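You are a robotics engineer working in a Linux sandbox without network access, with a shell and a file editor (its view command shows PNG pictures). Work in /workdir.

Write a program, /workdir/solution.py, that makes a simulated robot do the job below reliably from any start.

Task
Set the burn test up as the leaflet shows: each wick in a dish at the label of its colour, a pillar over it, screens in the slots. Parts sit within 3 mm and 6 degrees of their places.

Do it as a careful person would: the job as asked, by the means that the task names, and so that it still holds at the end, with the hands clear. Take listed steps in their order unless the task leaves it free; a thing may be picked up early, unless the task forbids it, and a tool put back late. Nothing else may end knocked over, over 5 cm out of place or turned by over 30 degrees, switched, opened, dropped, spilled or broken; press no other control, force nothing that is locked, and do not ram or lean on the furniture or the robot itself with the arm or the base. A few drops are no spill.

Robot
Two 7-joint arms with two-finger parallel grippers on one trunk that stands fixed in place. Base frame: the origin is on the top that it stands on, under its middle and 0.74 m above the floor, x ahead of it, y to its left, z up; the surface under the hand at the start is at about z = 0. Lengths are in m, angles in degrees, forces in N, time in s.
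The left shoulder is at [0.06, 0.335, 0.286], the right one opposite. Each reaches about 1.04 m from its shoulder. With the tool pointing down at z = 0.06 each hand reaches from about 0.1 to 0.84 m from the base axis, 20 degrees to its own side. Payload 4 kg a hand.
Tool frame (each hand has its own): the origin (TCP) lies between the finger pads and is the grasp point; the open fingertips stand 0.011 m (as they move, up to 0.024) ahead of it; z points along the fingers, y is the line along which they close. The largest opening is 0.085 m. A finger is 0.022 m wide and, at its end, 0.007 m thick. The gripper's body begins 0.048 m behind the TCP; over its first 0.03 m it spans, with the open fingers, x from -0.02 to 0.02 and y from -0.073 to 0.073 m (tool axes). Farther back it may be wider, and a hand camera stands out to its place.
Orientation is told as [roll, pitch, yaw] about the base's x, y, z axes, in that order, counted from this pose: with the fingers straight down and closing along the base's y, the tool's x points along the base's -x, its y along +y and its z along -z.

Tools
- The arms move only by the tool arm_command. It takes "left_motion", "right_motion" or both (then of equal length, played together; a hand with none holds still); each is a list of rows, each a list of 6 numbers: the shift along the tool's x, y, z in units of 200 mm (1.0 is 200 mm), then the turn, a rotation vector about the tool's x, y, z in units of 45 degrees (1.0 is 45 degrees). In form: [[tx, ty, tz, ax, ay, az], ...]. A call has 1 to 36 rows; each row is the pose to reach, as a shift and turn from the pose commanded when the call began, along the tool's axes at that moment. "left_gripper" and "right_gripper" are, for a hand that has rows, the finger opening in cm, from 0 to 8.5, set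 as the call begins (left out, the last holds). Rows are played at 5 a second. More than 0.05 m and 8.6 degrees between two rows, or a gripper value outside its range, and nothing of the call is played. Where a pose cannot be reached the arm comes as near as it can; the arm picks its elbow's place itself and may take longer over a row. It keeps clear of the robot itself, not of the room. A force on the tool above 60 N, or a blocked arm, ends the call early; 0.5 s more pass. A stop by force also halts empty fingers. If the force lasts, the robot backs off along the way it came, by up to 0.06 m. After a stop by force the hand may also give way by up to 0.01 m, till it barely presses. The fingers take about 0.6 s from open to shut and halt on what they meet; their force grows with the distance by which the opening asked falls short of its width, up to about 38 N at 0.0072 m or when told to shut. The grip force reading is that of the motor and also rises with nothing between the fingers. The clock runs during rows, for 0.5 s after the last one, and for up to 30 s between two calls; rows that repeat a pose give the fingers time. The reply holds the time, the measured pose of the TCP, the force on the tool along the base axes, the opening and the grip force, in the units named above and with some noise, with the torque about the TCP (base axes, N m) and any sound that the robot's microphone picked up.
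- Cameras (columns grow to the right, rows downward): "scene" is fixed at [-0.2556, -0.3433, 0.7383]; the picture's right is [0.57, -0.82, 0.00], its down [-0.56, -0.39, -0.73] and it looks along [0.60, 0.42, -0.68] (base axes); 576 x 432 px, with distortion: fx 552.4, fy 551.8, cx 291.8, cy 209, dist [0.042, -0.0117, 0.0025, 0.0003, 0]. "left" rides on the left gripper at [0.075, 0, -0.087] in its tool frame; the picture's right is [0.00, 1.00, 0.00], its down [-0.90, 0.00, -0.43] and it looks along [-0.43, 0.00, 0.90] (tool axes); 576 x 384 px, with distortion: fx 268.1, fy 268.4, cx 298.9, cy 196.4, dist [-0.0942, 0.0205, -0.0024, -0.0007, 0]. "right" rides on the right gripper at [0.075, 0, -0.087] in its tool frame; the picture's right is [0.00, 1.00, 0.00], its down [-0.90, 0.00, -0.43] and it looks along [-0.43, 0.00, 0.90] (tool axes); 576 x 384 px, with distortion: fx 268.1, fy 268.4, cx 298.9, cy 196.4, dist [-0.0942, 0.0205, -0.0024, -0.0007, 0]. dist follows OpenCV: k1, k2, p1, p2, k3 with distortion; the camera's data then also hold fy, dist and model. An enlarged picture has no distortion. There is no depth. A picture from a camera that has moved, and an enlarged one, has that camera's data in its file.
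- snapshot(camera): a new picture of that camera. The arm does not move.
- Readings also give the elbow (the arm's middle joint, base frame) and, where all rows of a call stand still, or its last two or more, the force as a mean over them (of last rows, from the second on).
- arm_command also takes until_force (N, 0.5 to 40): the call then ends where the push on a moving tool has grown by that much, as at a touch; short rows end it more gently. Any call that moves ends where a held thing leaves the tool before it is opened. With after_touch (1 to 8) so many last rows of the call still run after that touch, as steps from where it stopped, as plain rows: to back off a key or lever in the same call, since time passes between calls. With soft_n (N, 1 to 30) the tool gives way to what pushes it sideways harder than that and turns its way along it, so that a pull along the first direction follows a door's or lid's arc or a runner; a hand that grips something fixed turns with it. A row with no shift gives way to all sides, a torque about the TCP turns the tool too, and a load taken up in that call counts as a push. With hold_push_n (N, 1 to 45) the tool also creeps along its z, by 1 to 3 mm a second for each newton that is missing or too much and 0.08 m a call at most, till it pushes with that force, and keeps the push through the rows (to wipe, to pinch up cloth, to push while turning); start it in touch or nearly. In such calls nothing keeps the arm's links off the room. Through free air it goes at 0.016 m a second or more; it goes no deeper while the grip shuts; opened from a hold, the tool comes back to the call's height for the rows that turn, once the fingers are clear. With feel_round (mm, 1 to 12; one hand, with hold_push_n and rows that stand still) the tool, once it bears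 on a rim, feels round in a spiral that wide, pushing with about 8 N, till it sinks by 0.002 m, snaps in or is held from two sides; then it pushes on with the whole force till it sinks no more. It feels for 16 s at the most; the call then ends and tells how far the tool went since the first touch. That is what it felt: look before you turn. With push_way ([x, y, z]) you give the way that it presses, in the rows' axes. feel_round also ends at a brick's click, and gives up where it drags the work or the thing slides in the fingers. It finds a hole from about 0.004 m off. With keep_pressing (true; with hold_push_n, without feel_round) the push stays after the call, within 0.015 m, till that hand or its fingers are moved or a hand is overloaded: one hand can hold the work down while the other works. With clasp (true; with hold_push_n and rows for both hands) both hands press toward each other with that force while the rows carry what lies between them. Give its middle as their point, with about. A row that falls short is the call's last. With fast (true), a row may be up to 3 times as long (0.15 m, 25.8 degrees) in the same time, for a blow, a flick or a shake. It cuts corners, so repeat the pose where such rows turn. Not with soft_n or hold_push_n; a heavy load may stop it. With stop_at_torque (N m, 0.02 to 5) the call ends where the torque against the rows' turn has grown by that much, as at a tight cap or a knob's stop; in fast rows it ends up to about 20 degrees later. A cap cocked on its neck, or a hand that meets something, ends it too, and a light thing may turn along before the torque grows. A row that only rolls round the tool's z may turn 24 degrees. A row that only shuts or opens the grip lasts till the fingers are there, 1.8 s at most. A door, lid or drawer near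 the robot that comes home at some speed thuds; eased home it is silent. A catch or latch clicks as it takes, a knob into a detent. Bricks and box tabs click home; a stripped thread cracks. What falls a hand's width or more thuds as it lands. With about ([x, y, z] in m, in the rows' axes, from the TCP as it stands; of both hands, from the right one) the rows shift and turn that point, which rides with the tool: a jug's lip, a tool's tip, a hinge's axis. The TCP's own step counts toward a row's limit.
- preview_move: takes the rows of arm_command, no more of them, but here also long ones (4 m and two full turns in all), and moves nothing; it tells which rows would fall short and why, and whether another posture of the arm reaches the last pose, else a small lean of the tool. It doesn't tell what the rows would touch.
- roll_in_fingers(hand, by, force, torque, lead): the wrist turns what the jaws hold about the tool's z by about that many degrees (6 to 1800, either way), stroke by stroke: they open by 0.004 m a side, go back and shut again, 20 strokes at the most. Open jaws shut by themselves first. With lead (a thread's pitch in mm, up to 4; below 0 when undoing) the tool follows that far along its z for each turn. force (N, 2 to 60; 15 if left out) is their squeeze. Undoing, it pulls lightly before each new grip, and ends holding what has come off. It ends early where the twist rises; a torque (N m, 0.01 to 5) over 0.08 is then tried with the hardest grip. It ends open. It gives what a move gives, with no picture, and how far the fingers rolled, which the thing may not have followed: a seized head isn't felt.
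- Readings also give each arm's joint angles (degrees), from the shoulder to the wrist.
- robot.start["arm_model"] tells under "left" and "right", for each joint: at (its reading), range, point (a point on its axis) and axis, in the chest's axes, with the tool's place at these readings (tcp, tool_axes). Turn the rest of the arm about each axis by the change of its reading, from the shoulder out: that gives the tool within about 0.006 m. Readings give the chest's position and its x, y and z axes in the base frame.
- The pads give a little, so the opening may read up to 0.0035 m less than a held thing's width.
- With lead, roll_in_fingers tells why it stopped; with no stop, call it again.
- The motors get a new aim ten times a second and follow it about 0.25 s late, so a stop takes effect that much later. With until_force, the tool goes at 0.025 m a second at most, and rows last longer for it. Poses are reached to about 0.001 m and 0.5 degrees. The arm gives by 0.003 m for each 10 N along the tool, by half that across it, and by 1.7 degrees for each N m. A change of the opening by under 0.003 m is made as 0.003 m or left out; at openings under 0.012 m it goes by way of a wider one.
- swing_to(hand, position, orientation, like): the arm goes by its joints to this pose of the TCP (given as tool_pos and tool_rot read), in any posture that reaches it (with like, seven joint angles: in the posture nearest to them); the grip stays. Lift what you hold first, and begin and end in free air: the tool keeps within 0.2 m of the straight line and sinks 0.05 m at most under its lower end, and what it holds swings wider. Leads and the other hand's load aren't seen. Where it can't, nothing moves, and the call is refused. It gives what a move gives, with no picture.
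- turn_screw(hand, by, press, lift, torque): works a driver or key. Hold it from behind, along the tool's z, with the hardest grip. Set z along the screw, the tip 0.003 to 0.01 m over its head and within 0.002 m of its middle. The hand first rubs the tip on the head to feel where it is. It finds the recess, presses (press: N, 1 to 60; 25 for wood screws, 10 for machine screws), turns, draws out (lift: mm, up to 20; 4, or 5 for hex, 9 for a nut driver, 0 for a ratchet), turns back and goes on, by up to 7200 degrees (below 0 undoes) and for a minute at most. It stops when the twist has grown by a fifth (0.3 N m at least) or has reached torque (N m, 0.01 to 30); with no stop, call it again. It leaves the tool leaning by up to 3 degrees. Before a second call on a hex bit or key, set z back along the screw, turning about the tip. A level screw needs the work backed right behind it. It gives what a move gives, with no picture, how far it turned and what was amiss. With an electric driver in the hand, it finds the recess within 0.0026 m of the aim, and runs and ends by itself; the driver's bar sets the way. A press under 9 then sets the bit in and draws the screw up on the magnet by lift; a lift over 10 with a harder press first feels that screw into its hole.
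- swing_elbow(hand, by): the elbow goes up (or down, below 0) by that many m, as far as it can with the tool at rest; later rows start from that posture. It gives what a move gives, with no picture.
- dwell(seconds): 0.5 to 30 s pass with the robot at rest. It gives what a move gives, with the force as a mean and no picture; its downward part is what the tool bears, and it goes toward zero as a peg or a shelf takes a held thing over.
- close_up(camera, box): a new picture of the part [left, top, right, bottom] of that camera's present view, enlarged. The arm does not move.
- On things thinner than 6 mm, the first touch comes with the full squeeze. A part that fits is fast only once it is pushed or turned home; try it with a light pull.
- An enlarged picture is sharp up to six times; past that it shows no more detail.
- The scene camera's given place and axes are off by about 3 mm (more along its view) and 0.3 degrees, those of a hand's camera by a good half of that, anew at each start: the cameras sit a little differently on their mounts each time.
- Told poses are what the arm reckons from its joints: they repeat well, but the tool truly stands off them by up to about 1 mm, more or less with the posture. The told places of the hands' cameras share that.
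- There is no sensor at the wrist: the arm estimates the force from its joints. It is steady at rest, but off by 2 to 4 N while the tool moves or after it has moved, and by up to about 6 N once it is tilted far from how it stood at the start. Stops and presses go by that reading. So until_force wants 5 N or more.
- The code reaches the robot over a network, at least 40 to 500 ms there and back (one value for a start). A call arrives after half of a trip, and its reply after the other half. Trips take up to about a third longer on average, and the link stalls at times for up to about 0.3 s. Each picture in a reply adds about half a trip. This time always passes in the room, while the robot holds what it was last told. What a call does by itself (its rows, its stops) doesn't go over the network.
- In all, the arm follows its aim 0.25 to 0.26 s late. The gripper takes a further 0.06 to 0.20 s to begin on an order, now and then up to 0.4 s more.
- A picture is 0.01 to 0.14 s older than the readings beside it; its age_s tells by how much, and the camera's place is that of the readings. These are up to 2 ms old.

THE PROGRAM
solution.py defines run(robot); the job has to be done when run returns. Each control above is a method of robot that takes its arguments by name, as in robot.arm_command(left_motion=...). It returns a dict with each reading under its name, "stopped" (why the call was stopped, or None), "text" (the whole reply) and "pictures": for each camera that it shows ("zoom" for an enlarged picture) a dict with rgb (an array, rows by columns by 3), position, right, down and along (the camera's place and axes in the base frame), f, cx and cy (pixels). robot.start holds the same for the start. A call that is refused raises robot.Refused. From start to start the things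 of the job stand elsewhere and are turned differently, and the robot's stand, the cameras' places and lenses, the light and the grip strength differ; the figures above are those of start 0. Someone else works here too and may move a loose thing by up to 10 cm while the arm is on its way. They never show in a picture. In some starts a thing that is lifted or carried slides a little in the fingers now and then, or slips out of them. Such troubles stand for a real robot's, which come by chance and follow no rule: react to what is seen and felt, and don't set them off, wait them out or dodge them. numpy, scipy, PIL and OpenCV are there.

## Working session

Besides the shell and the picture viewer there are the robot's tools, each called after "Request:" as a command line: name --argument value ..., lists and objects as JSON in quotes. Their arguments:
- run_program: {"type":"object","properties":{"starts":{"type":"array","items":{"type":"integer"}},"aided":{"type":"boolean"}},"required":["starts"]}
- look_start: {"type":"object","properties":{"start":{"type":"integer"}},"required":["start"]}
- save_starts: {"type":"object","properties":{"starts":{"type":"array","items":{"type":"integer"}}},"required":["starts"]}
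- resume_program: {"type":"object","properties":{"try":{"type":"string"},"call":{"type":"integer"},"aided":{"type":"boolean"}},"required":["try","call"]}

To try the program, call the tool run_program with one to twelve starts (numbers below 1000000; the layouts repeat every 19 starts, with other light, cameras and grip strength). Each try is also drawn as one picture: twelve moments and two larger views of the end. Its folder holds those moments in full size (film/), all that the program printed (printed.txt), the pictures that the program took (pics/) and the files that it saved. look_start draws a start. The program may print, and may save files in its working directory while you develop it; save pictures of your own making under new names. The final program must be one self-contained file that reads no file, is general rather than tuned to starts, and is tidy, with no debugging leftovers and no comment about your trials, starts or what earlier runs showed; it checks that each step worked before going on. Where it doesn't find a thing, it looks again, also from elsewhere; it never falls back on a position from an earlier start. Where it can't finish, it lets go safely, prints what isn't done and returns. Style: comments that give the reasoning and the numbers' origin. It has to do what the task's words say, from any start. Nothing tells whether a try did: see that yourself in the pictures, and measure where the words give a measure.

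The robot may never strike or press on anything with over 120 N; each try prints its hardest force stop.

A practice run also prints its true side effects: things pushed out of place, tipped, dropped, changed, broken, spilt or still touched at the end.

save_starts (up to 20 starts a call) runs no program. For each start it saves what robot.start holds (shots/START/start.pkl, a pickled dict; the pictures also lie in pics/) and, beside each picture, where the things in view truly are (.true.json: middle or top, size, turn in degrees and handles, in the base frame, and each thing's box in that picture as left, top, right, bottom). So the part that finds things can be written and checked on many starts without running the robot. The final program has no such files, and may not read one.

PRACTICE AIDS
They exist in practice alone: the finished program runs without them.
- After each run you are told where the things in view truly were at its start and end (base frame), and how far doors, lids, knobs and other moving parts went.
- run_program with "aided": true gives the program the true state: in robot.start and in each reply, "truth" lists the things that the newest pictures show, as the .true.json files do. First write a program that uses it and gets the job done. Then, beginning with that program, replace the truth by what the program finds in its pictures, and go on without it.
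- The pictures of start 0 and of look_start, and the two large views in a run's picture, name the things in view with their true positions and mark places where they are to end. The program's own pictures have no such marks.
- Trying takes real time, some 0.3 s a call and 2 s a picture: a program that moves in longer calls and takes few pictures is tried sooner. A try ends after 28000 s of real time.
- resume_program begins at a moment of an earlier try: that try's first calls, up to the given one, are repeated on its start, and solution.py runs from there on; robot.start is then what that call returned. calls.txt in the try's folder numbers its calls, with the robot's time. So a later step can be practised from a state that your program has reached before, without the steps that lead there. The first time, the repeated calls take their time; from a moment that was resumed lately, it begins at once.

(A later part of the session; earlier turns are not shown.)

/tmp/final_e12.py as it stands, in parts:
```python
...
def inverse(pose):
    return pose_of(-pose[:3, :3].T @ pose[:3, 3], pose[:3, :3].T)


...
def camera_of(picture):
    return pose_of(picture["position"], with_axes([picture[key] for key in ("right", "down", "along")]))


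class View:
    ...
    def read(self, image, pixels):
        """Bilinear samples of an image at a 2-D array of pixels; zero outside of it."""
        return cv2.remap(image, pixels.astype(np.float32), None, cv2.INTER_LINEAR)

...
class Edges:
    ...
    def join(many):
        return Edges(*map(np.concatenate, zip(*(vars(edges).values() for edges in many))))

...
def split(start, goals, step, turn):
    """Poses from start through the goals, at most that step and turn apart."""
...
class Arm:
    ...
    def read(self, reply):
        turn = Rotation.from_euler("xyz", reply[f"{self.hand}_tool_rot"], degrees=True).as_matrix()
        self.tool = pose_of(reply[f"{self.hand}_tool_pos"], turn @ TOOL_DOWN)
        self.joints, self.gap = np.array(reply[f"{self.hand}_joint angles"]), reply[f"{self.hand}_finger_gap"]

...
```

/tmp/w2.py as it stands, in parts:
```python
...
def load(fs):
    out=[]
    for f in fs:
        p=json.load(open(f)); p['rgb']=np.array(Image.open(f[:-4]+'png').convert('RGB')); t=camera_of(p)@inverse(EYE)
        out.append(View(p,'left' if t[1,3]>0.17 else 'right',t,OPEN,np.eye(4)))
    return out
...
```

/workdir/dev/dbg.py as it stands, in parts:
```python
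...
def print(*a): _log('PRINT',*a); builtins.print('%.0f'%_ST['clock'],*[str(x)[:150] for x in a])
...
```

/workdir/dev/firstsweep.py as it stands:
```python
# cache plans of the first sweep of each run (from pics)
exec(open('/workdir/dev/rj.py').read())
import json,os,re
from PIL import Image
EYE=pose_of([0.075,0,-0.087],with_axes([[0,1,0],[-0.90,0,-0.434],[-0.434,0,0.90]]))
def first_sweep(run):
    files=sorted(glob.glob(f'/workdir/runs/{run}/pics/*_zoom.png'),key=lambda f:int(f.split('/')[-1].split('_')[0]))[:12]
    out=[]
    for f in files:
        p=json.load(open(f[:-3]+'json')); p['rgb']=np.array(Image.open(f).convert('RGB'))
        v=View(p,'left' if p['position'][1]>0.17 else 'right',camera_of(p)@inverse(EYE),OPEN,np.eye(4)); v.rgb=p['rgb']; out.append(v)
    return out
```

View /workdir/view/a.png

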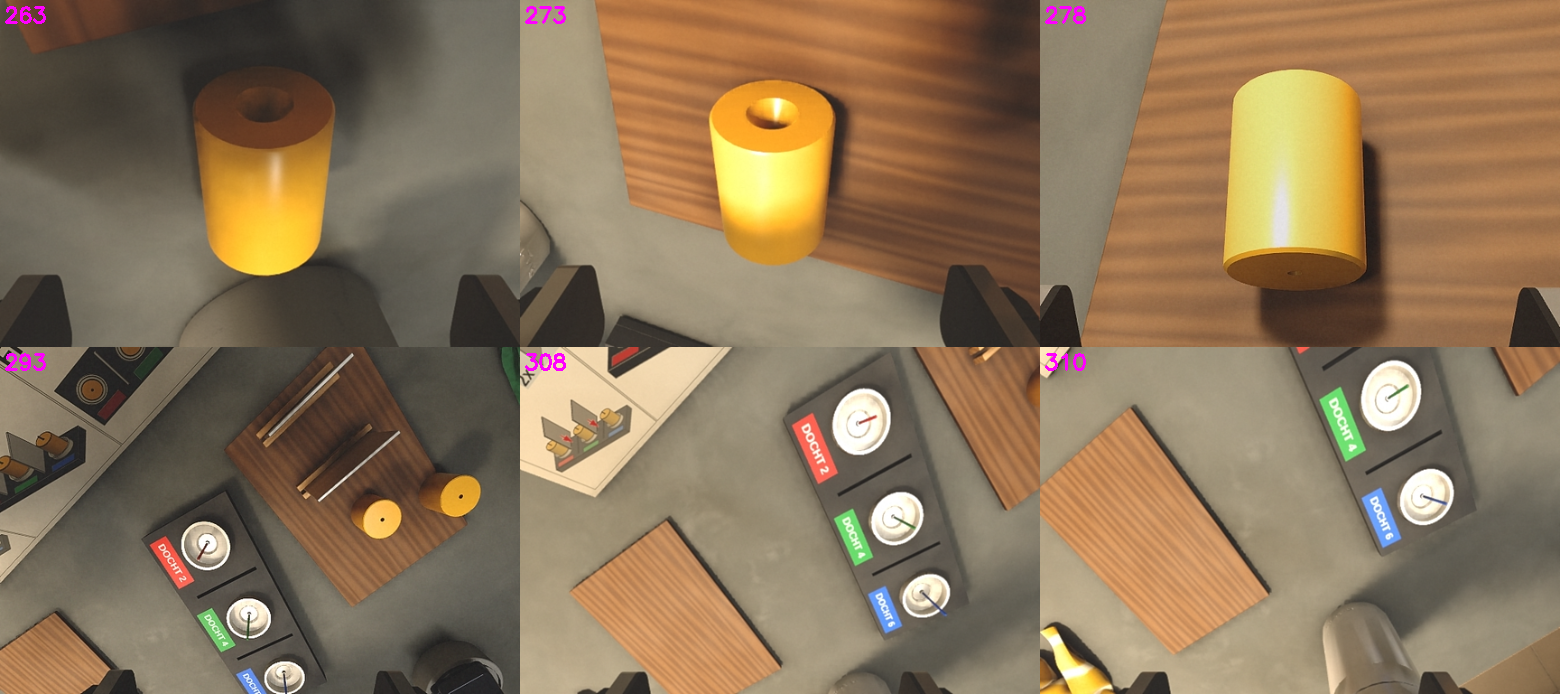

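```bash
cd /workdir; cat > /tmp/v227.py <<'E'
exec(open('/workdir/dev/firstsweep.py').read())
run='/workdir/runs/'+sys.argv[1]
L=[l.split() for l in open(run+'/calls.txt')]
files=sorted(glob.glob(run+'/pics/*_zoom.json'),key=lambda f:int(f.split('/')[-1].split('_')[0]))
k=0; out=[]; last=None
for l in L:
    if l[3]=='close_up':
        p=json.load(open(files[k])); k+=1; t=camera_of(p)@inverse(EYE); s='%d,%d,%d'%tuple((t[:3,3]*1000).round())
        if s!=last: out.append(f'[{l[0]}@{float(l[1]):.0f}:{s}]')
        last=s
    else: out.append('S' if l[3]=='swing_to' else 'a')
print(''.join(out))
E
python3 /tmp/v227.py 048_start227; echo; python3 /tmp/v227.py 048_start224 | cut -c1-2600
```

```text
aSa[4@8:440,480,320]a[6@10:439,300,320]a[8@12:330,260,320]a[10@14:220,299,320]a[12@16:220,480,320]a[14@17:330,521,320]aaSa[19@29:441,-160,321]a[21@32:440,21,320]a[23@33:330,80,321]a[25@35:220,40,321]a[27@37:220,-140,320]a[29@38:330,-180,321]aS[32@53:232,120,160]S[34@58:233,120,160]SSSSSSa[46@116:295,-145,141]aSSa[51@124:441,318,91]aaaa[56@136:186,30,78]a[58@138:186,31,62]aaaaaaS[66@154:186,33,160]S[69@158:185,32,160]SSaSa[78@175:440,480,320]a[80@177:440,300,320]a[82@178:330,260,320]a[84@180:219,300,320]a[86@182:219,480,320]a[88@183:330,520,320]aaSa[93@189:440,-159,320]a[95@191:440,21,320]a[97@192:329,81,321]a[99@194:220,41,320]a[101@196:220,-140,320]a[103@198:330,-179,320]aS[106@225:185,33,160]S[109@230:186,32,160]SSa[116@243:295,-145,136]aSa[120@250:440,-160,321]a[122@252:440,20,320]a[124@253:330,80,321]a[126@255:220,40,320]a[128@257:220,-140,320]a[130@258:330,-180,320]aaSa[135@264:440,480,320]a[137@266:440,299,320]a[139@268:329,259,320]a[141@269:219,300,320]a[143@272:220,480,320]a[145@273:330,520,320]aS[148@308:260,621,320]S[150@309:179,600,320]S[152@311:200,519,320]S[154@315:230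,200,321]S[156@317:190,100,320]SS[159@325:191,-49,320]S[161@326:191,-130,320]S[163@328:250,-200,321]S[165@361:186,33,160]SS[171@370:186,32,160]Sa[175@379:295,-146,140]aSa[179@386:209,330,89]aaaa[184@397:243,117,78]a[186@399:242,115,61]aaaaaaS[194@410:242,116,160]S[197@415:242,115,160]S[200@419:243,114,160]Sa[204@428:344,317,91]aaaa[209@438:298,196,78]a[211@439:298,195,62]aaaaaaS[219@450:299,198,160]S[222@456:299,197,160]SSSa[230@478:510,442,75]aaaaaaaaaaa[242@504:403,73,75]aSSa[247@518:433,42,67]aaaaaaa[255@537:206,25,103]a[257@539:206,25,84]aaaaaaS[265@555:185,33,160]S[268@560:186,32,160]S[271@564:185,32,161]SSa[276@575:426,422,128]aaaa[281@587:244,113,130]a[283@588:243,114,111]aaaaaaS[291@606:242,115,160]S[294@611:243,114,160]S[297@616:242,114,160]Sa[301@621:295,398,126]aaaa[306@631:303,194,130]a[308@632:301,195,111]aaaaaaS[316@649:298,197,160][317@649:299,197,160]S[319@654:299,197,161]S[322@659:299,196,160][323@659:298,196,160]Sa[326@691:146,-208,78]aaaaaaaaaa[337@717:371,325,65]aSa[341@728:254,-120,107]aaaa[346@737:185,32,154]a[348@739:185,32,141]aaaaaaS[356@761:185,33,160]S[359@765:185,32,161]S[362@770:185,32,160]Sa[366@776:283,-191,108]aaaa[371@786:244,113,156]a[373@788:244,113,142]aaaaaaS[381@810:242,115,160]S[384@815:242,114,160]SSa[391@826:365,389,109]aaaa[396@835:301,195,156]a[398@837:300,196,143]aaaaaaS[406@857:298,197,160][407@857:299,197,160]SS[412@868:299,196,160]SSa[417@877:442,-155,148]aaaa[422@889:210,76,149]a[424@891:197,84,124]aaaaaaaaS[434@910:211,76,160]S[437@915:211,76,161]S[440@920:210,76,160]Sa[444@931:376,-148,148]aaaa[449@942:265,160,136]a[451@943:252,169,126]aaaaaaaaS[461@962:268,158,160]SS[467@971:268,158,161][468@971:268,158,160]S[470@980:241,116,161][471@980:241,116,160]S[477@985:242,116,161]S[484@990:241,115,160]aa

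aSa[4@8:440,480,320]a[6@11:440,300,320]a[8@12:330,260,320]a[10@14:220,300,320]a[12@16:220,481,321]a[14@17:330,521,320]aaSa[19@29:441,-159,320]a[21@31:441,20,320]a[23@32:330,80,321]a[25@34:221,40,321]a[27@36:221,-141,320]a[29@38:331,-180,320]aS[32@51:251,215,160]S[34@56:252,215,160]S[36@61:251,214,160]SSS[41@72:252,214,160]S[43@76:252,214,161]SSa[47@114:300,-133,139]aSa[51@122:472,460,90]aaaa[56@136:298,125,78]a[58@137:298,125,61]aaaaaaS[66@153:297,127,160]S[69@158:297,126,160]S[72@163:297,125,160]SSa[77@174:259,420,91]aaaa[82@185:223,309,79]a[84@187:223,307,63]aaaaaaS[92@199:222,311,161]S[95@204:222,311,160]S[98@208:222,310,161]Sa[102@217:227,299,101]aaaa[107@226:260,218,78]a[109@227:261,218,61]aaaaaaS[117@238:259,218,160][118@239:260,218,160]S[120@244:260,218,161]SSa[127@256:256,208,98]aaaa[132@264:260,218,76]a[134@266:260,219,60]aaaaaaS[142@277:259,219,160]S[145@282:260,218,160]SSSa[153@298:382,440,85]aSa[157@304:440,481,320]a[159@306:440,301,321]a[161@307:330,261,320]a[163@309:219,301,319]a[165@311:220,481,320]a[167@312:331,521,320]aaSa[172@318:441,-159,320]a[174@320:441,21,320]a[176@321:330,80,320]a[178@323:221,40,321]a[180@326:221,-139,320]a[182@328:331,-179,320]aS[185@359:278,173,161]S[189@364:278,172,160][190@364:279,172,160]S[193@369:278,172,160]Sa[198@375:301,-133,139]aSa[202@382:331,446,86]aaaa[207@391:226,310,79]a[209@392:225,311,62]aaaaaaSS[218@409:223,311,161]S[221@414:223,311,160]S[224@418:223,310,161]SSa[229@433:407,642,67]aaaaaaa[237@452:276,231,121]a[239@455:277,231,83]aaaaaaS[247@470:260,219,160]SS[253@481:260,218,160]Sa[257@485:463,515,128]aaaa[262@499:297,126,128]a[264@500:298,124,112]aaaaaaS[272@517:297,127,160]S[275@522:297,126,160]S[279@527:296,126,160]Sa[282@533:295,514,127]aaaa[287@543:226,311,130]a[289@544:225,310,110]aaaaaaSS[298@562:222,311,161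]S[301@567:223,310,161]S[304@571:223,310,160]SSa[309@592:144,-66,76]aaaa[314@605:238,309,145]a[316@606:237,309,132]aaaaaaSS[325@628:223,311,160]S[328@634:223,310,160]S[331@638:223,310,161][332@638:223,310,160]SSa[336@652:257,-126,108]aaaa[341@663:297,126,154]a[343@664:296,127,141]aaaaaaS[351@686:297,126,160]SS[357@696:297,125,160]SSa[362@704:318,-84,108]aaaa[367@717:260,218,154]a[369@719:261,218,141]aaaaaaS[377@735:260,218,160]S[380@740:260,218,161]S[383@745:260,217,161]Sa[387@756:445,-90,147]aaaa[392@769:276,170,195]a[394@773:291,176,128]aaaaaaaaS[404@791:276,170,161]SSSa[414@812:380,-86,148]aaaa[419@825:238,263,220]a[421@830:253,268,127]aaaaaaaaS[431@848:238,263,161]S[434@853:238,263,160]S[437@857:237,262,161]SS[441@872:258,219,160]S[448@878:259,218,160][449@878:258,218,160]S[459@884:2
```

View /workdir/runs/048_start227/film.png

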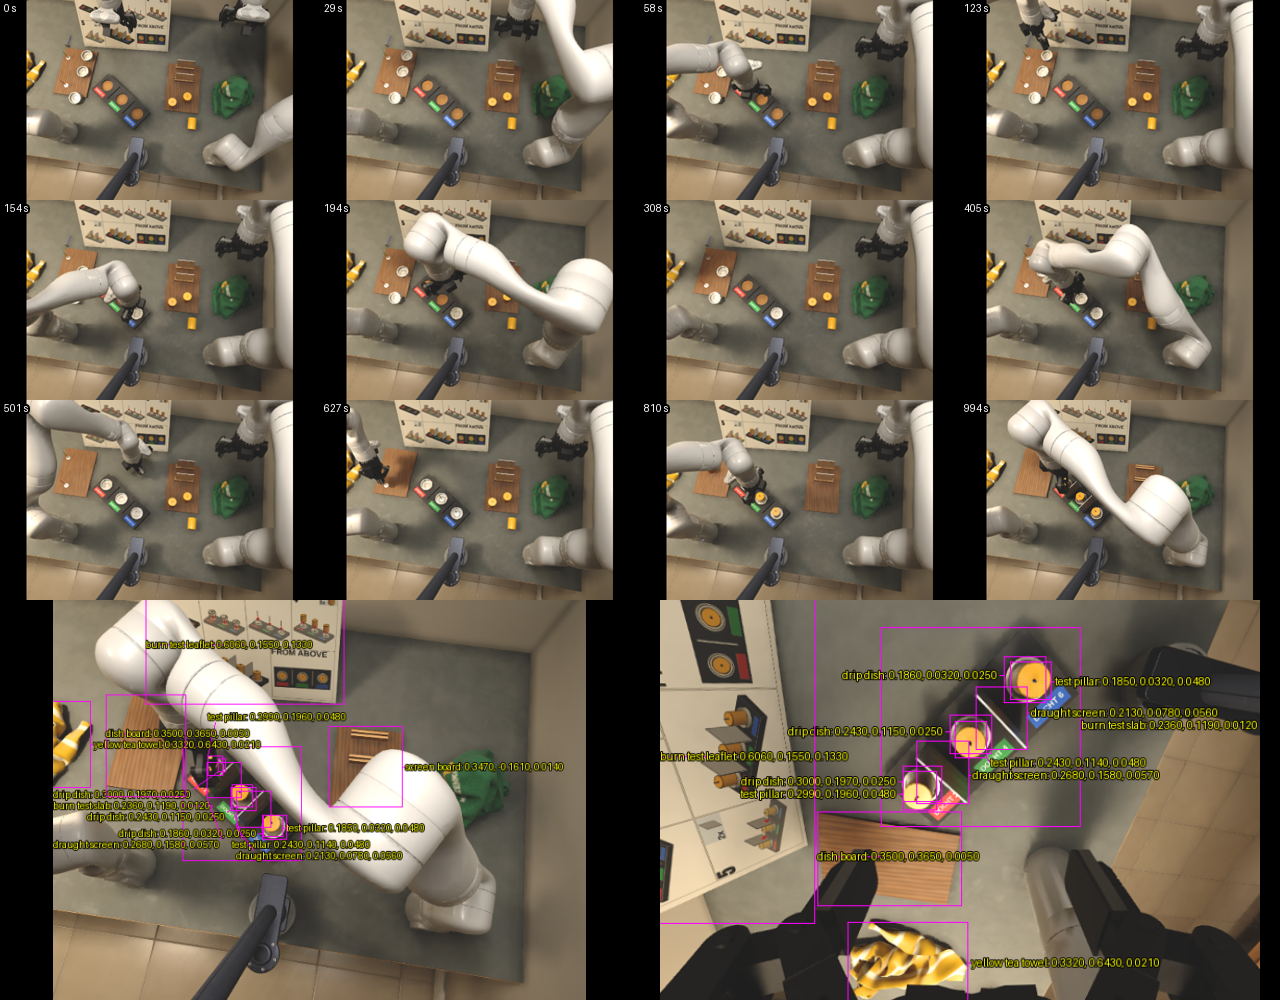

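```bash
cd /workdir; cat > /tmp/st.py <<'E'
import re,glob,numpy as np,collections
D=collections.defaultdict(list)
for f in sorted(glob.glob('/workdir/runs/0[34]*/log.txt')):
    for l in open(f):
        m=re.search(r'fit v\d+ (?:\w+ )?(dish|wick|pillar|screen) ([\d.]+) moved \[(.*?)\] ([\d.]+)deg.*CHECK',l)
        if m:
            v=np.array(m[3].split(),float)
            if float(m[2])>0.4 and abs(v[2])<3 and float(m[4])<5 and np.hypot(*v[:2])<4: D[m[1]].append((np.hypot(*v[:2]),float(m[4]),f.split('/')[3]))
for k,v in D.items():
    a=np.array([x[0] for x in v]); print(k,len(a),np.percentile(a,[50,90,99,100]).round(1),[(round(float(x[0]),1),x[2]) for x in sorted(v)[-4:]])
E
python3 /tmp/st.py; grep -h "CHECK" runs/0[12]*/log.txt | grep err | tail -5
```

```text
dish 373 [0.4 0.6 0.8 1. ] [(0.8, '046_start211'), (0.9, '032_start7'), (1.0, '032_start7'), (1.0, '032_start7')]
wick 267 [0.9 1.3 1.5 1.7] [(1.5, '032_start7'), (1.6, '041_start46'), (1.6, '041_start46'), (1.7, '038_start156')]
pillar 428 [1.  1.7 2.3 2.7] [(2.4, '033_start101'), (2.4, '033_start98'), (2.5, '033_start98'), (2.7, '033_start98')]
screen 237 [1.5 2.6 2.8 3.1] [(2.8, '033_start95'), (2.8, '033_start96'), (2.9, '033_start99'), (3.1, '032_start5')]
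1328.0   fit v187 dish 0.79 moved [ 0.3 -0.4 -0.3] 0.3deg err [ 0.6 -1.4 -0.3] tilt 0.3/0 CHECK n3
1328.0   fit v188 dish 0.79 moved [ 0.2 -0.2 -0.1] 0.1deg err [ 0.8 -0.7 -0.1] tilt 0.1/0 CHECK n3
1328.0   fit v189 dish 0.70 moved [-0.4  0.4 -0. ] 0.3deg err [ 0.6 -0.7 -0. ] tilt 0.3/0 CHECK n3
1328.0   fit v190 green wick 0.86 moved [ 0.4 -1.   0.3] 0.2deg err [ 0.  -1.5  0.3] tilt 0.2/0 CHECK n3
1380.6   fit v205 red wick 0.84 moved [ 0.6 -0.8  0.1] 0.2deg err [ 0.8 -0.7  0.2] tilt 0.2/0 CHECK n3
```

```bash
cd /workdir; cmp solution.py /tmp/final_e12.py && echo same; wc solution.py; python -m py_compile solution.py && echo ok; grep -n -i -E "dbg|debug|truth|open\(|start [0-9]|run [0-9]|trial|imwrite|\.save\(" solution.py | head -20; ls
```

```text
same
  1982  13620 103632 solution.py
ok
__pycache__
dev
pics
runs
shots
solution.py
src
start0
view
```

```bash
cd /workdir; grep -n -i -E "\b(tries|tried|trial|practice|earlier run|seen in|observed|showed|starts)\b" solution.py | head -30; echo ---; sed -n 1,60p solution.py; echo ...; tail -60 solution.py; ls runs | tail -15
```

```text
411:def settle(edges, slopes, prior, starts, span):
420:    steps, size = starts, len(prior)
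444:        starts = share * RANDOM.standard_normal((count, 6)) * (np.arange(count) > 0)[:, None]
445:        step = settle(edges, edges.slopes(pivot) @ basis, way, starts, share * span / 2)
564:    starts = (seeds + reach) @ strides
565:    marks = sum(padded.ravel()[starts[:, None] + steps] for steps in np.rint(runs).astype(int) @ strides)
718:    tries = [view.project(place(part.pose, rings + np.array([x, y, 0]) * MM))[0]
720:    if abs(unit(eye - top * on_top * UP)[2]) < 0.4 or not view.shows(np.array(tries)).all():
724:    jumps = np.abs(np.diff([view.read(view.log, at)[..., :2] for at in tries], len(radii) - 1, axis=1))
767:            # A second search from there gets out of near misses, and tries the part end for end.
802:        return []  # find_parts tries all of its slants
1412:            # One failure may be chance. After two from the same spot, that hand tries another grip.
1413:            if sum(abs(tried - lean) <= 10 and gap_between(spot, part.middle) < 30 * MM
1414:                   for tried, spot in space.arm.failed_grips) >= 2:
1539:# Where the tries to seat a part aim: picture and arm together are off by up to about 1.5 mm.
---
"""Sets up the wick burn test: dishes, wicks, pillars and screens go onto the slab in that order.

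The hand cameras survey the table, and every part is located by fitting its outline to the
pictures. For each part a grasp is chosen that the arm can reach, clear of everything else, both
where the part lies and at its place; so lying and leaning parts are stood up on the way. The held
part and the slab are measured in one picture just before the part is set down by touch, and the
result is looked at from several sides. When a step fails, as when a part slips or has been moved,
the table is surveyed anew and the job goes on from what is found.

Lengths are in m and angles in degrees. A pose is a 4 x 4 matrix in the base frame. The frame of
a part has its origin in the middle of its foot and its z up its axis.
"""
import itertools
from dataclasses import dataclass

import cv2
import numpy as np
from scipy import ndimage
from scipy.spatial.distance import cdist
from scipy.spatial.transform import Rotation

MM = 1e-3
UP = np.array([0.0, 0.0, 1.0])
HANDS = ("left", "right")

# ---------------------------------------------------------------------------------------------
# The things of the job. Sizes were measured in enlarged pictures, depths by touch.
# ---------------------------------------------------------------------------------------------
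# The slab's frame lies on the table under its middle: x along the row of recesses, labels at -y.
SLAB_HALF = np.array([140, 55]) * MM
SLAB_TOP = 24 * MM
RECESS_X, RECESS_Y = np.array([-100, 0, 100]) * MM, 8 * MM
LABEL_Y, LABEL_HALF = -39 * MM, np.array([30, 11]) * MM
SLOT_X, SLOT_Y, SLOT_HALF = np.array([-50, 50]) * MM, 4 * MM, np.array([2.1, 40.6]) * MM
BOARD_TOP = 9 * MM

# Half the width (the radius of the round ones) and the height of each kind of part.
HALF = {"dish": 27 * MM, "wick": 10 * MM, "pillar": 19 * MM, "screen": 40 * MM}
HEIGHT = {"dish": 20 * MM, "wick": 68 * MM, "pillar": 52 * MM, "screen": 95 * MM}
# How high its foot stands when it is in its place: the recess is 9 mm deep, the seat for the
# wick's tab lies 4 mm and the dish's floor 7 mm over the dish's foot, and the slot is 15 mm deep.
SEATED = {"dish": 15 * MM, "wick": 19 * MM, "pillar": 22 * MM, "screen": 9 * MM}
# The height of what a part's foot has to pass on its way in: the slab, the dish's rim, the wick's tip.
ENTRY = {"dish": SLAB_TOP, "wick": SEATED["dish"] + HEIGHT["dish"], "pillar": SEATED["wick"] + HEIGHT["wick"]}
DISH_BORE, STEM_R, SCREEN_HALF_THICK = 24 * MM, 1.35 * MM, 1.5 * MM
LYING_WICK_SLOPE = (HALF["wick"] - STEM_R) / HEIGHT["wick"]

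# Colours as weights on the logarithms of R, G and B. They sum to zero, so exposure and shade cancel.
HUES = {"red": np.array([1.0, -1.0, 0.0]), "green": np.array([-0.7, 1.0, -0.3]),
        "blue": np.array([-0.8, -0.2, 1.0])}
YELLOW = np.array([-0.5, 1.5, -1.0])
WHITE = np.full(3, 1 / 3)
# A soft lens washes the colour out of a thin stem sooner than its darkness, so both count.
STEM_HUES = {colour: hue - 0.35 * WHITE for colour, hue in HUES.items()}


@dataclass(eq=False)
class Part:
    kind: str
    pose: np.ndarray
...
        self.loose.remove(plan.part)
        if seat:
            self.filled.add(seat)
            if not self.inspect([seat], arm):
                raise Trouble("a part is missing")
        else:
            put = Part(plan.goal.kind, plan.target, plan.goal.colour)
            self.loose.append(self.room.rested(self.sighted(put, arm.look(box_round(put, 15 * MM)))))

    def step(self):
        """Moves one part of the kind that is due. What has fallen on the slab and may hide or pin
        a part that comes before it is cleared away first."""
        kind = self.open_seats()[0].kind
        for part in self.loose:
            if np.all(np.abs(place(inverse(self.slabs["left"]), part.middle)[:2]) < SLAB_HALF):
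                if part.fallen:
                    kind = part.kind
                elif part.kind == "pillar" or part.kind == "wick" and kind == "dish":
                    plan = aside_plan(self.spaces, part)
                    if plan:
                        self.transfer(plan, {})
                        return self.survey()
        seats = {self.on_slab(seat): seat for seat in self.open_seats(kind)}
        parts = [part for part in self.loose if part.kind == kind]
        if not parts:
            raise Trouble(f"a {self.open_seats(kind)[0].name} is not in sight")
        for part in parts:  # as long as a lying wick is missed, stem and tab take turns
            part.by_tab = kind == "wick" and lies(part.pose) and self.missed(part) % 2 == 1
        plan = next_plan(self.spaces, parts, list(seats))
        if not plan:
            self.misses += [part.middle for part in parts]
            self.blocked = True
            for arm in self.arms:  # with nothing else left, they are worth another try
                arm.failed_grips.clear()
            raise Trouble(f"there is no free way to move a {kind}")
        return self.transfer(plan, seats)

    def work(self):
        self.survey()
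        while self.open_seats() and self.moves < MOST_MOVES:
            self.moves += 1
            self.step()
            if not self.open_seats():
                self.inspect(self.exposed())


def run(robot):
    job = Job(robot)
    for _ in range(MOST_TROUBLES):
        try:
            job.work()
            break
        except (Trouble, robot.Refused) as trouble:
            print(f"Trouble: {trouble}")
    for arm in job.arms:
        arm.follow([raised(arm.aim, SURVEY_HEIGHT)])
    if job.seats and not job.open_seats():
        print("The burn test is set up.")
    else:
        print("Not done:", ", ".join(seat.name for seat in job.open_seats()) or "all of it")
044_start218
045_start211
046_start211
048_start219
048_start220
048_start221
048_start222
048_start223
048_start224
048_start225
048_start226
048_start227
048_start228
048_start229
048_start230
```

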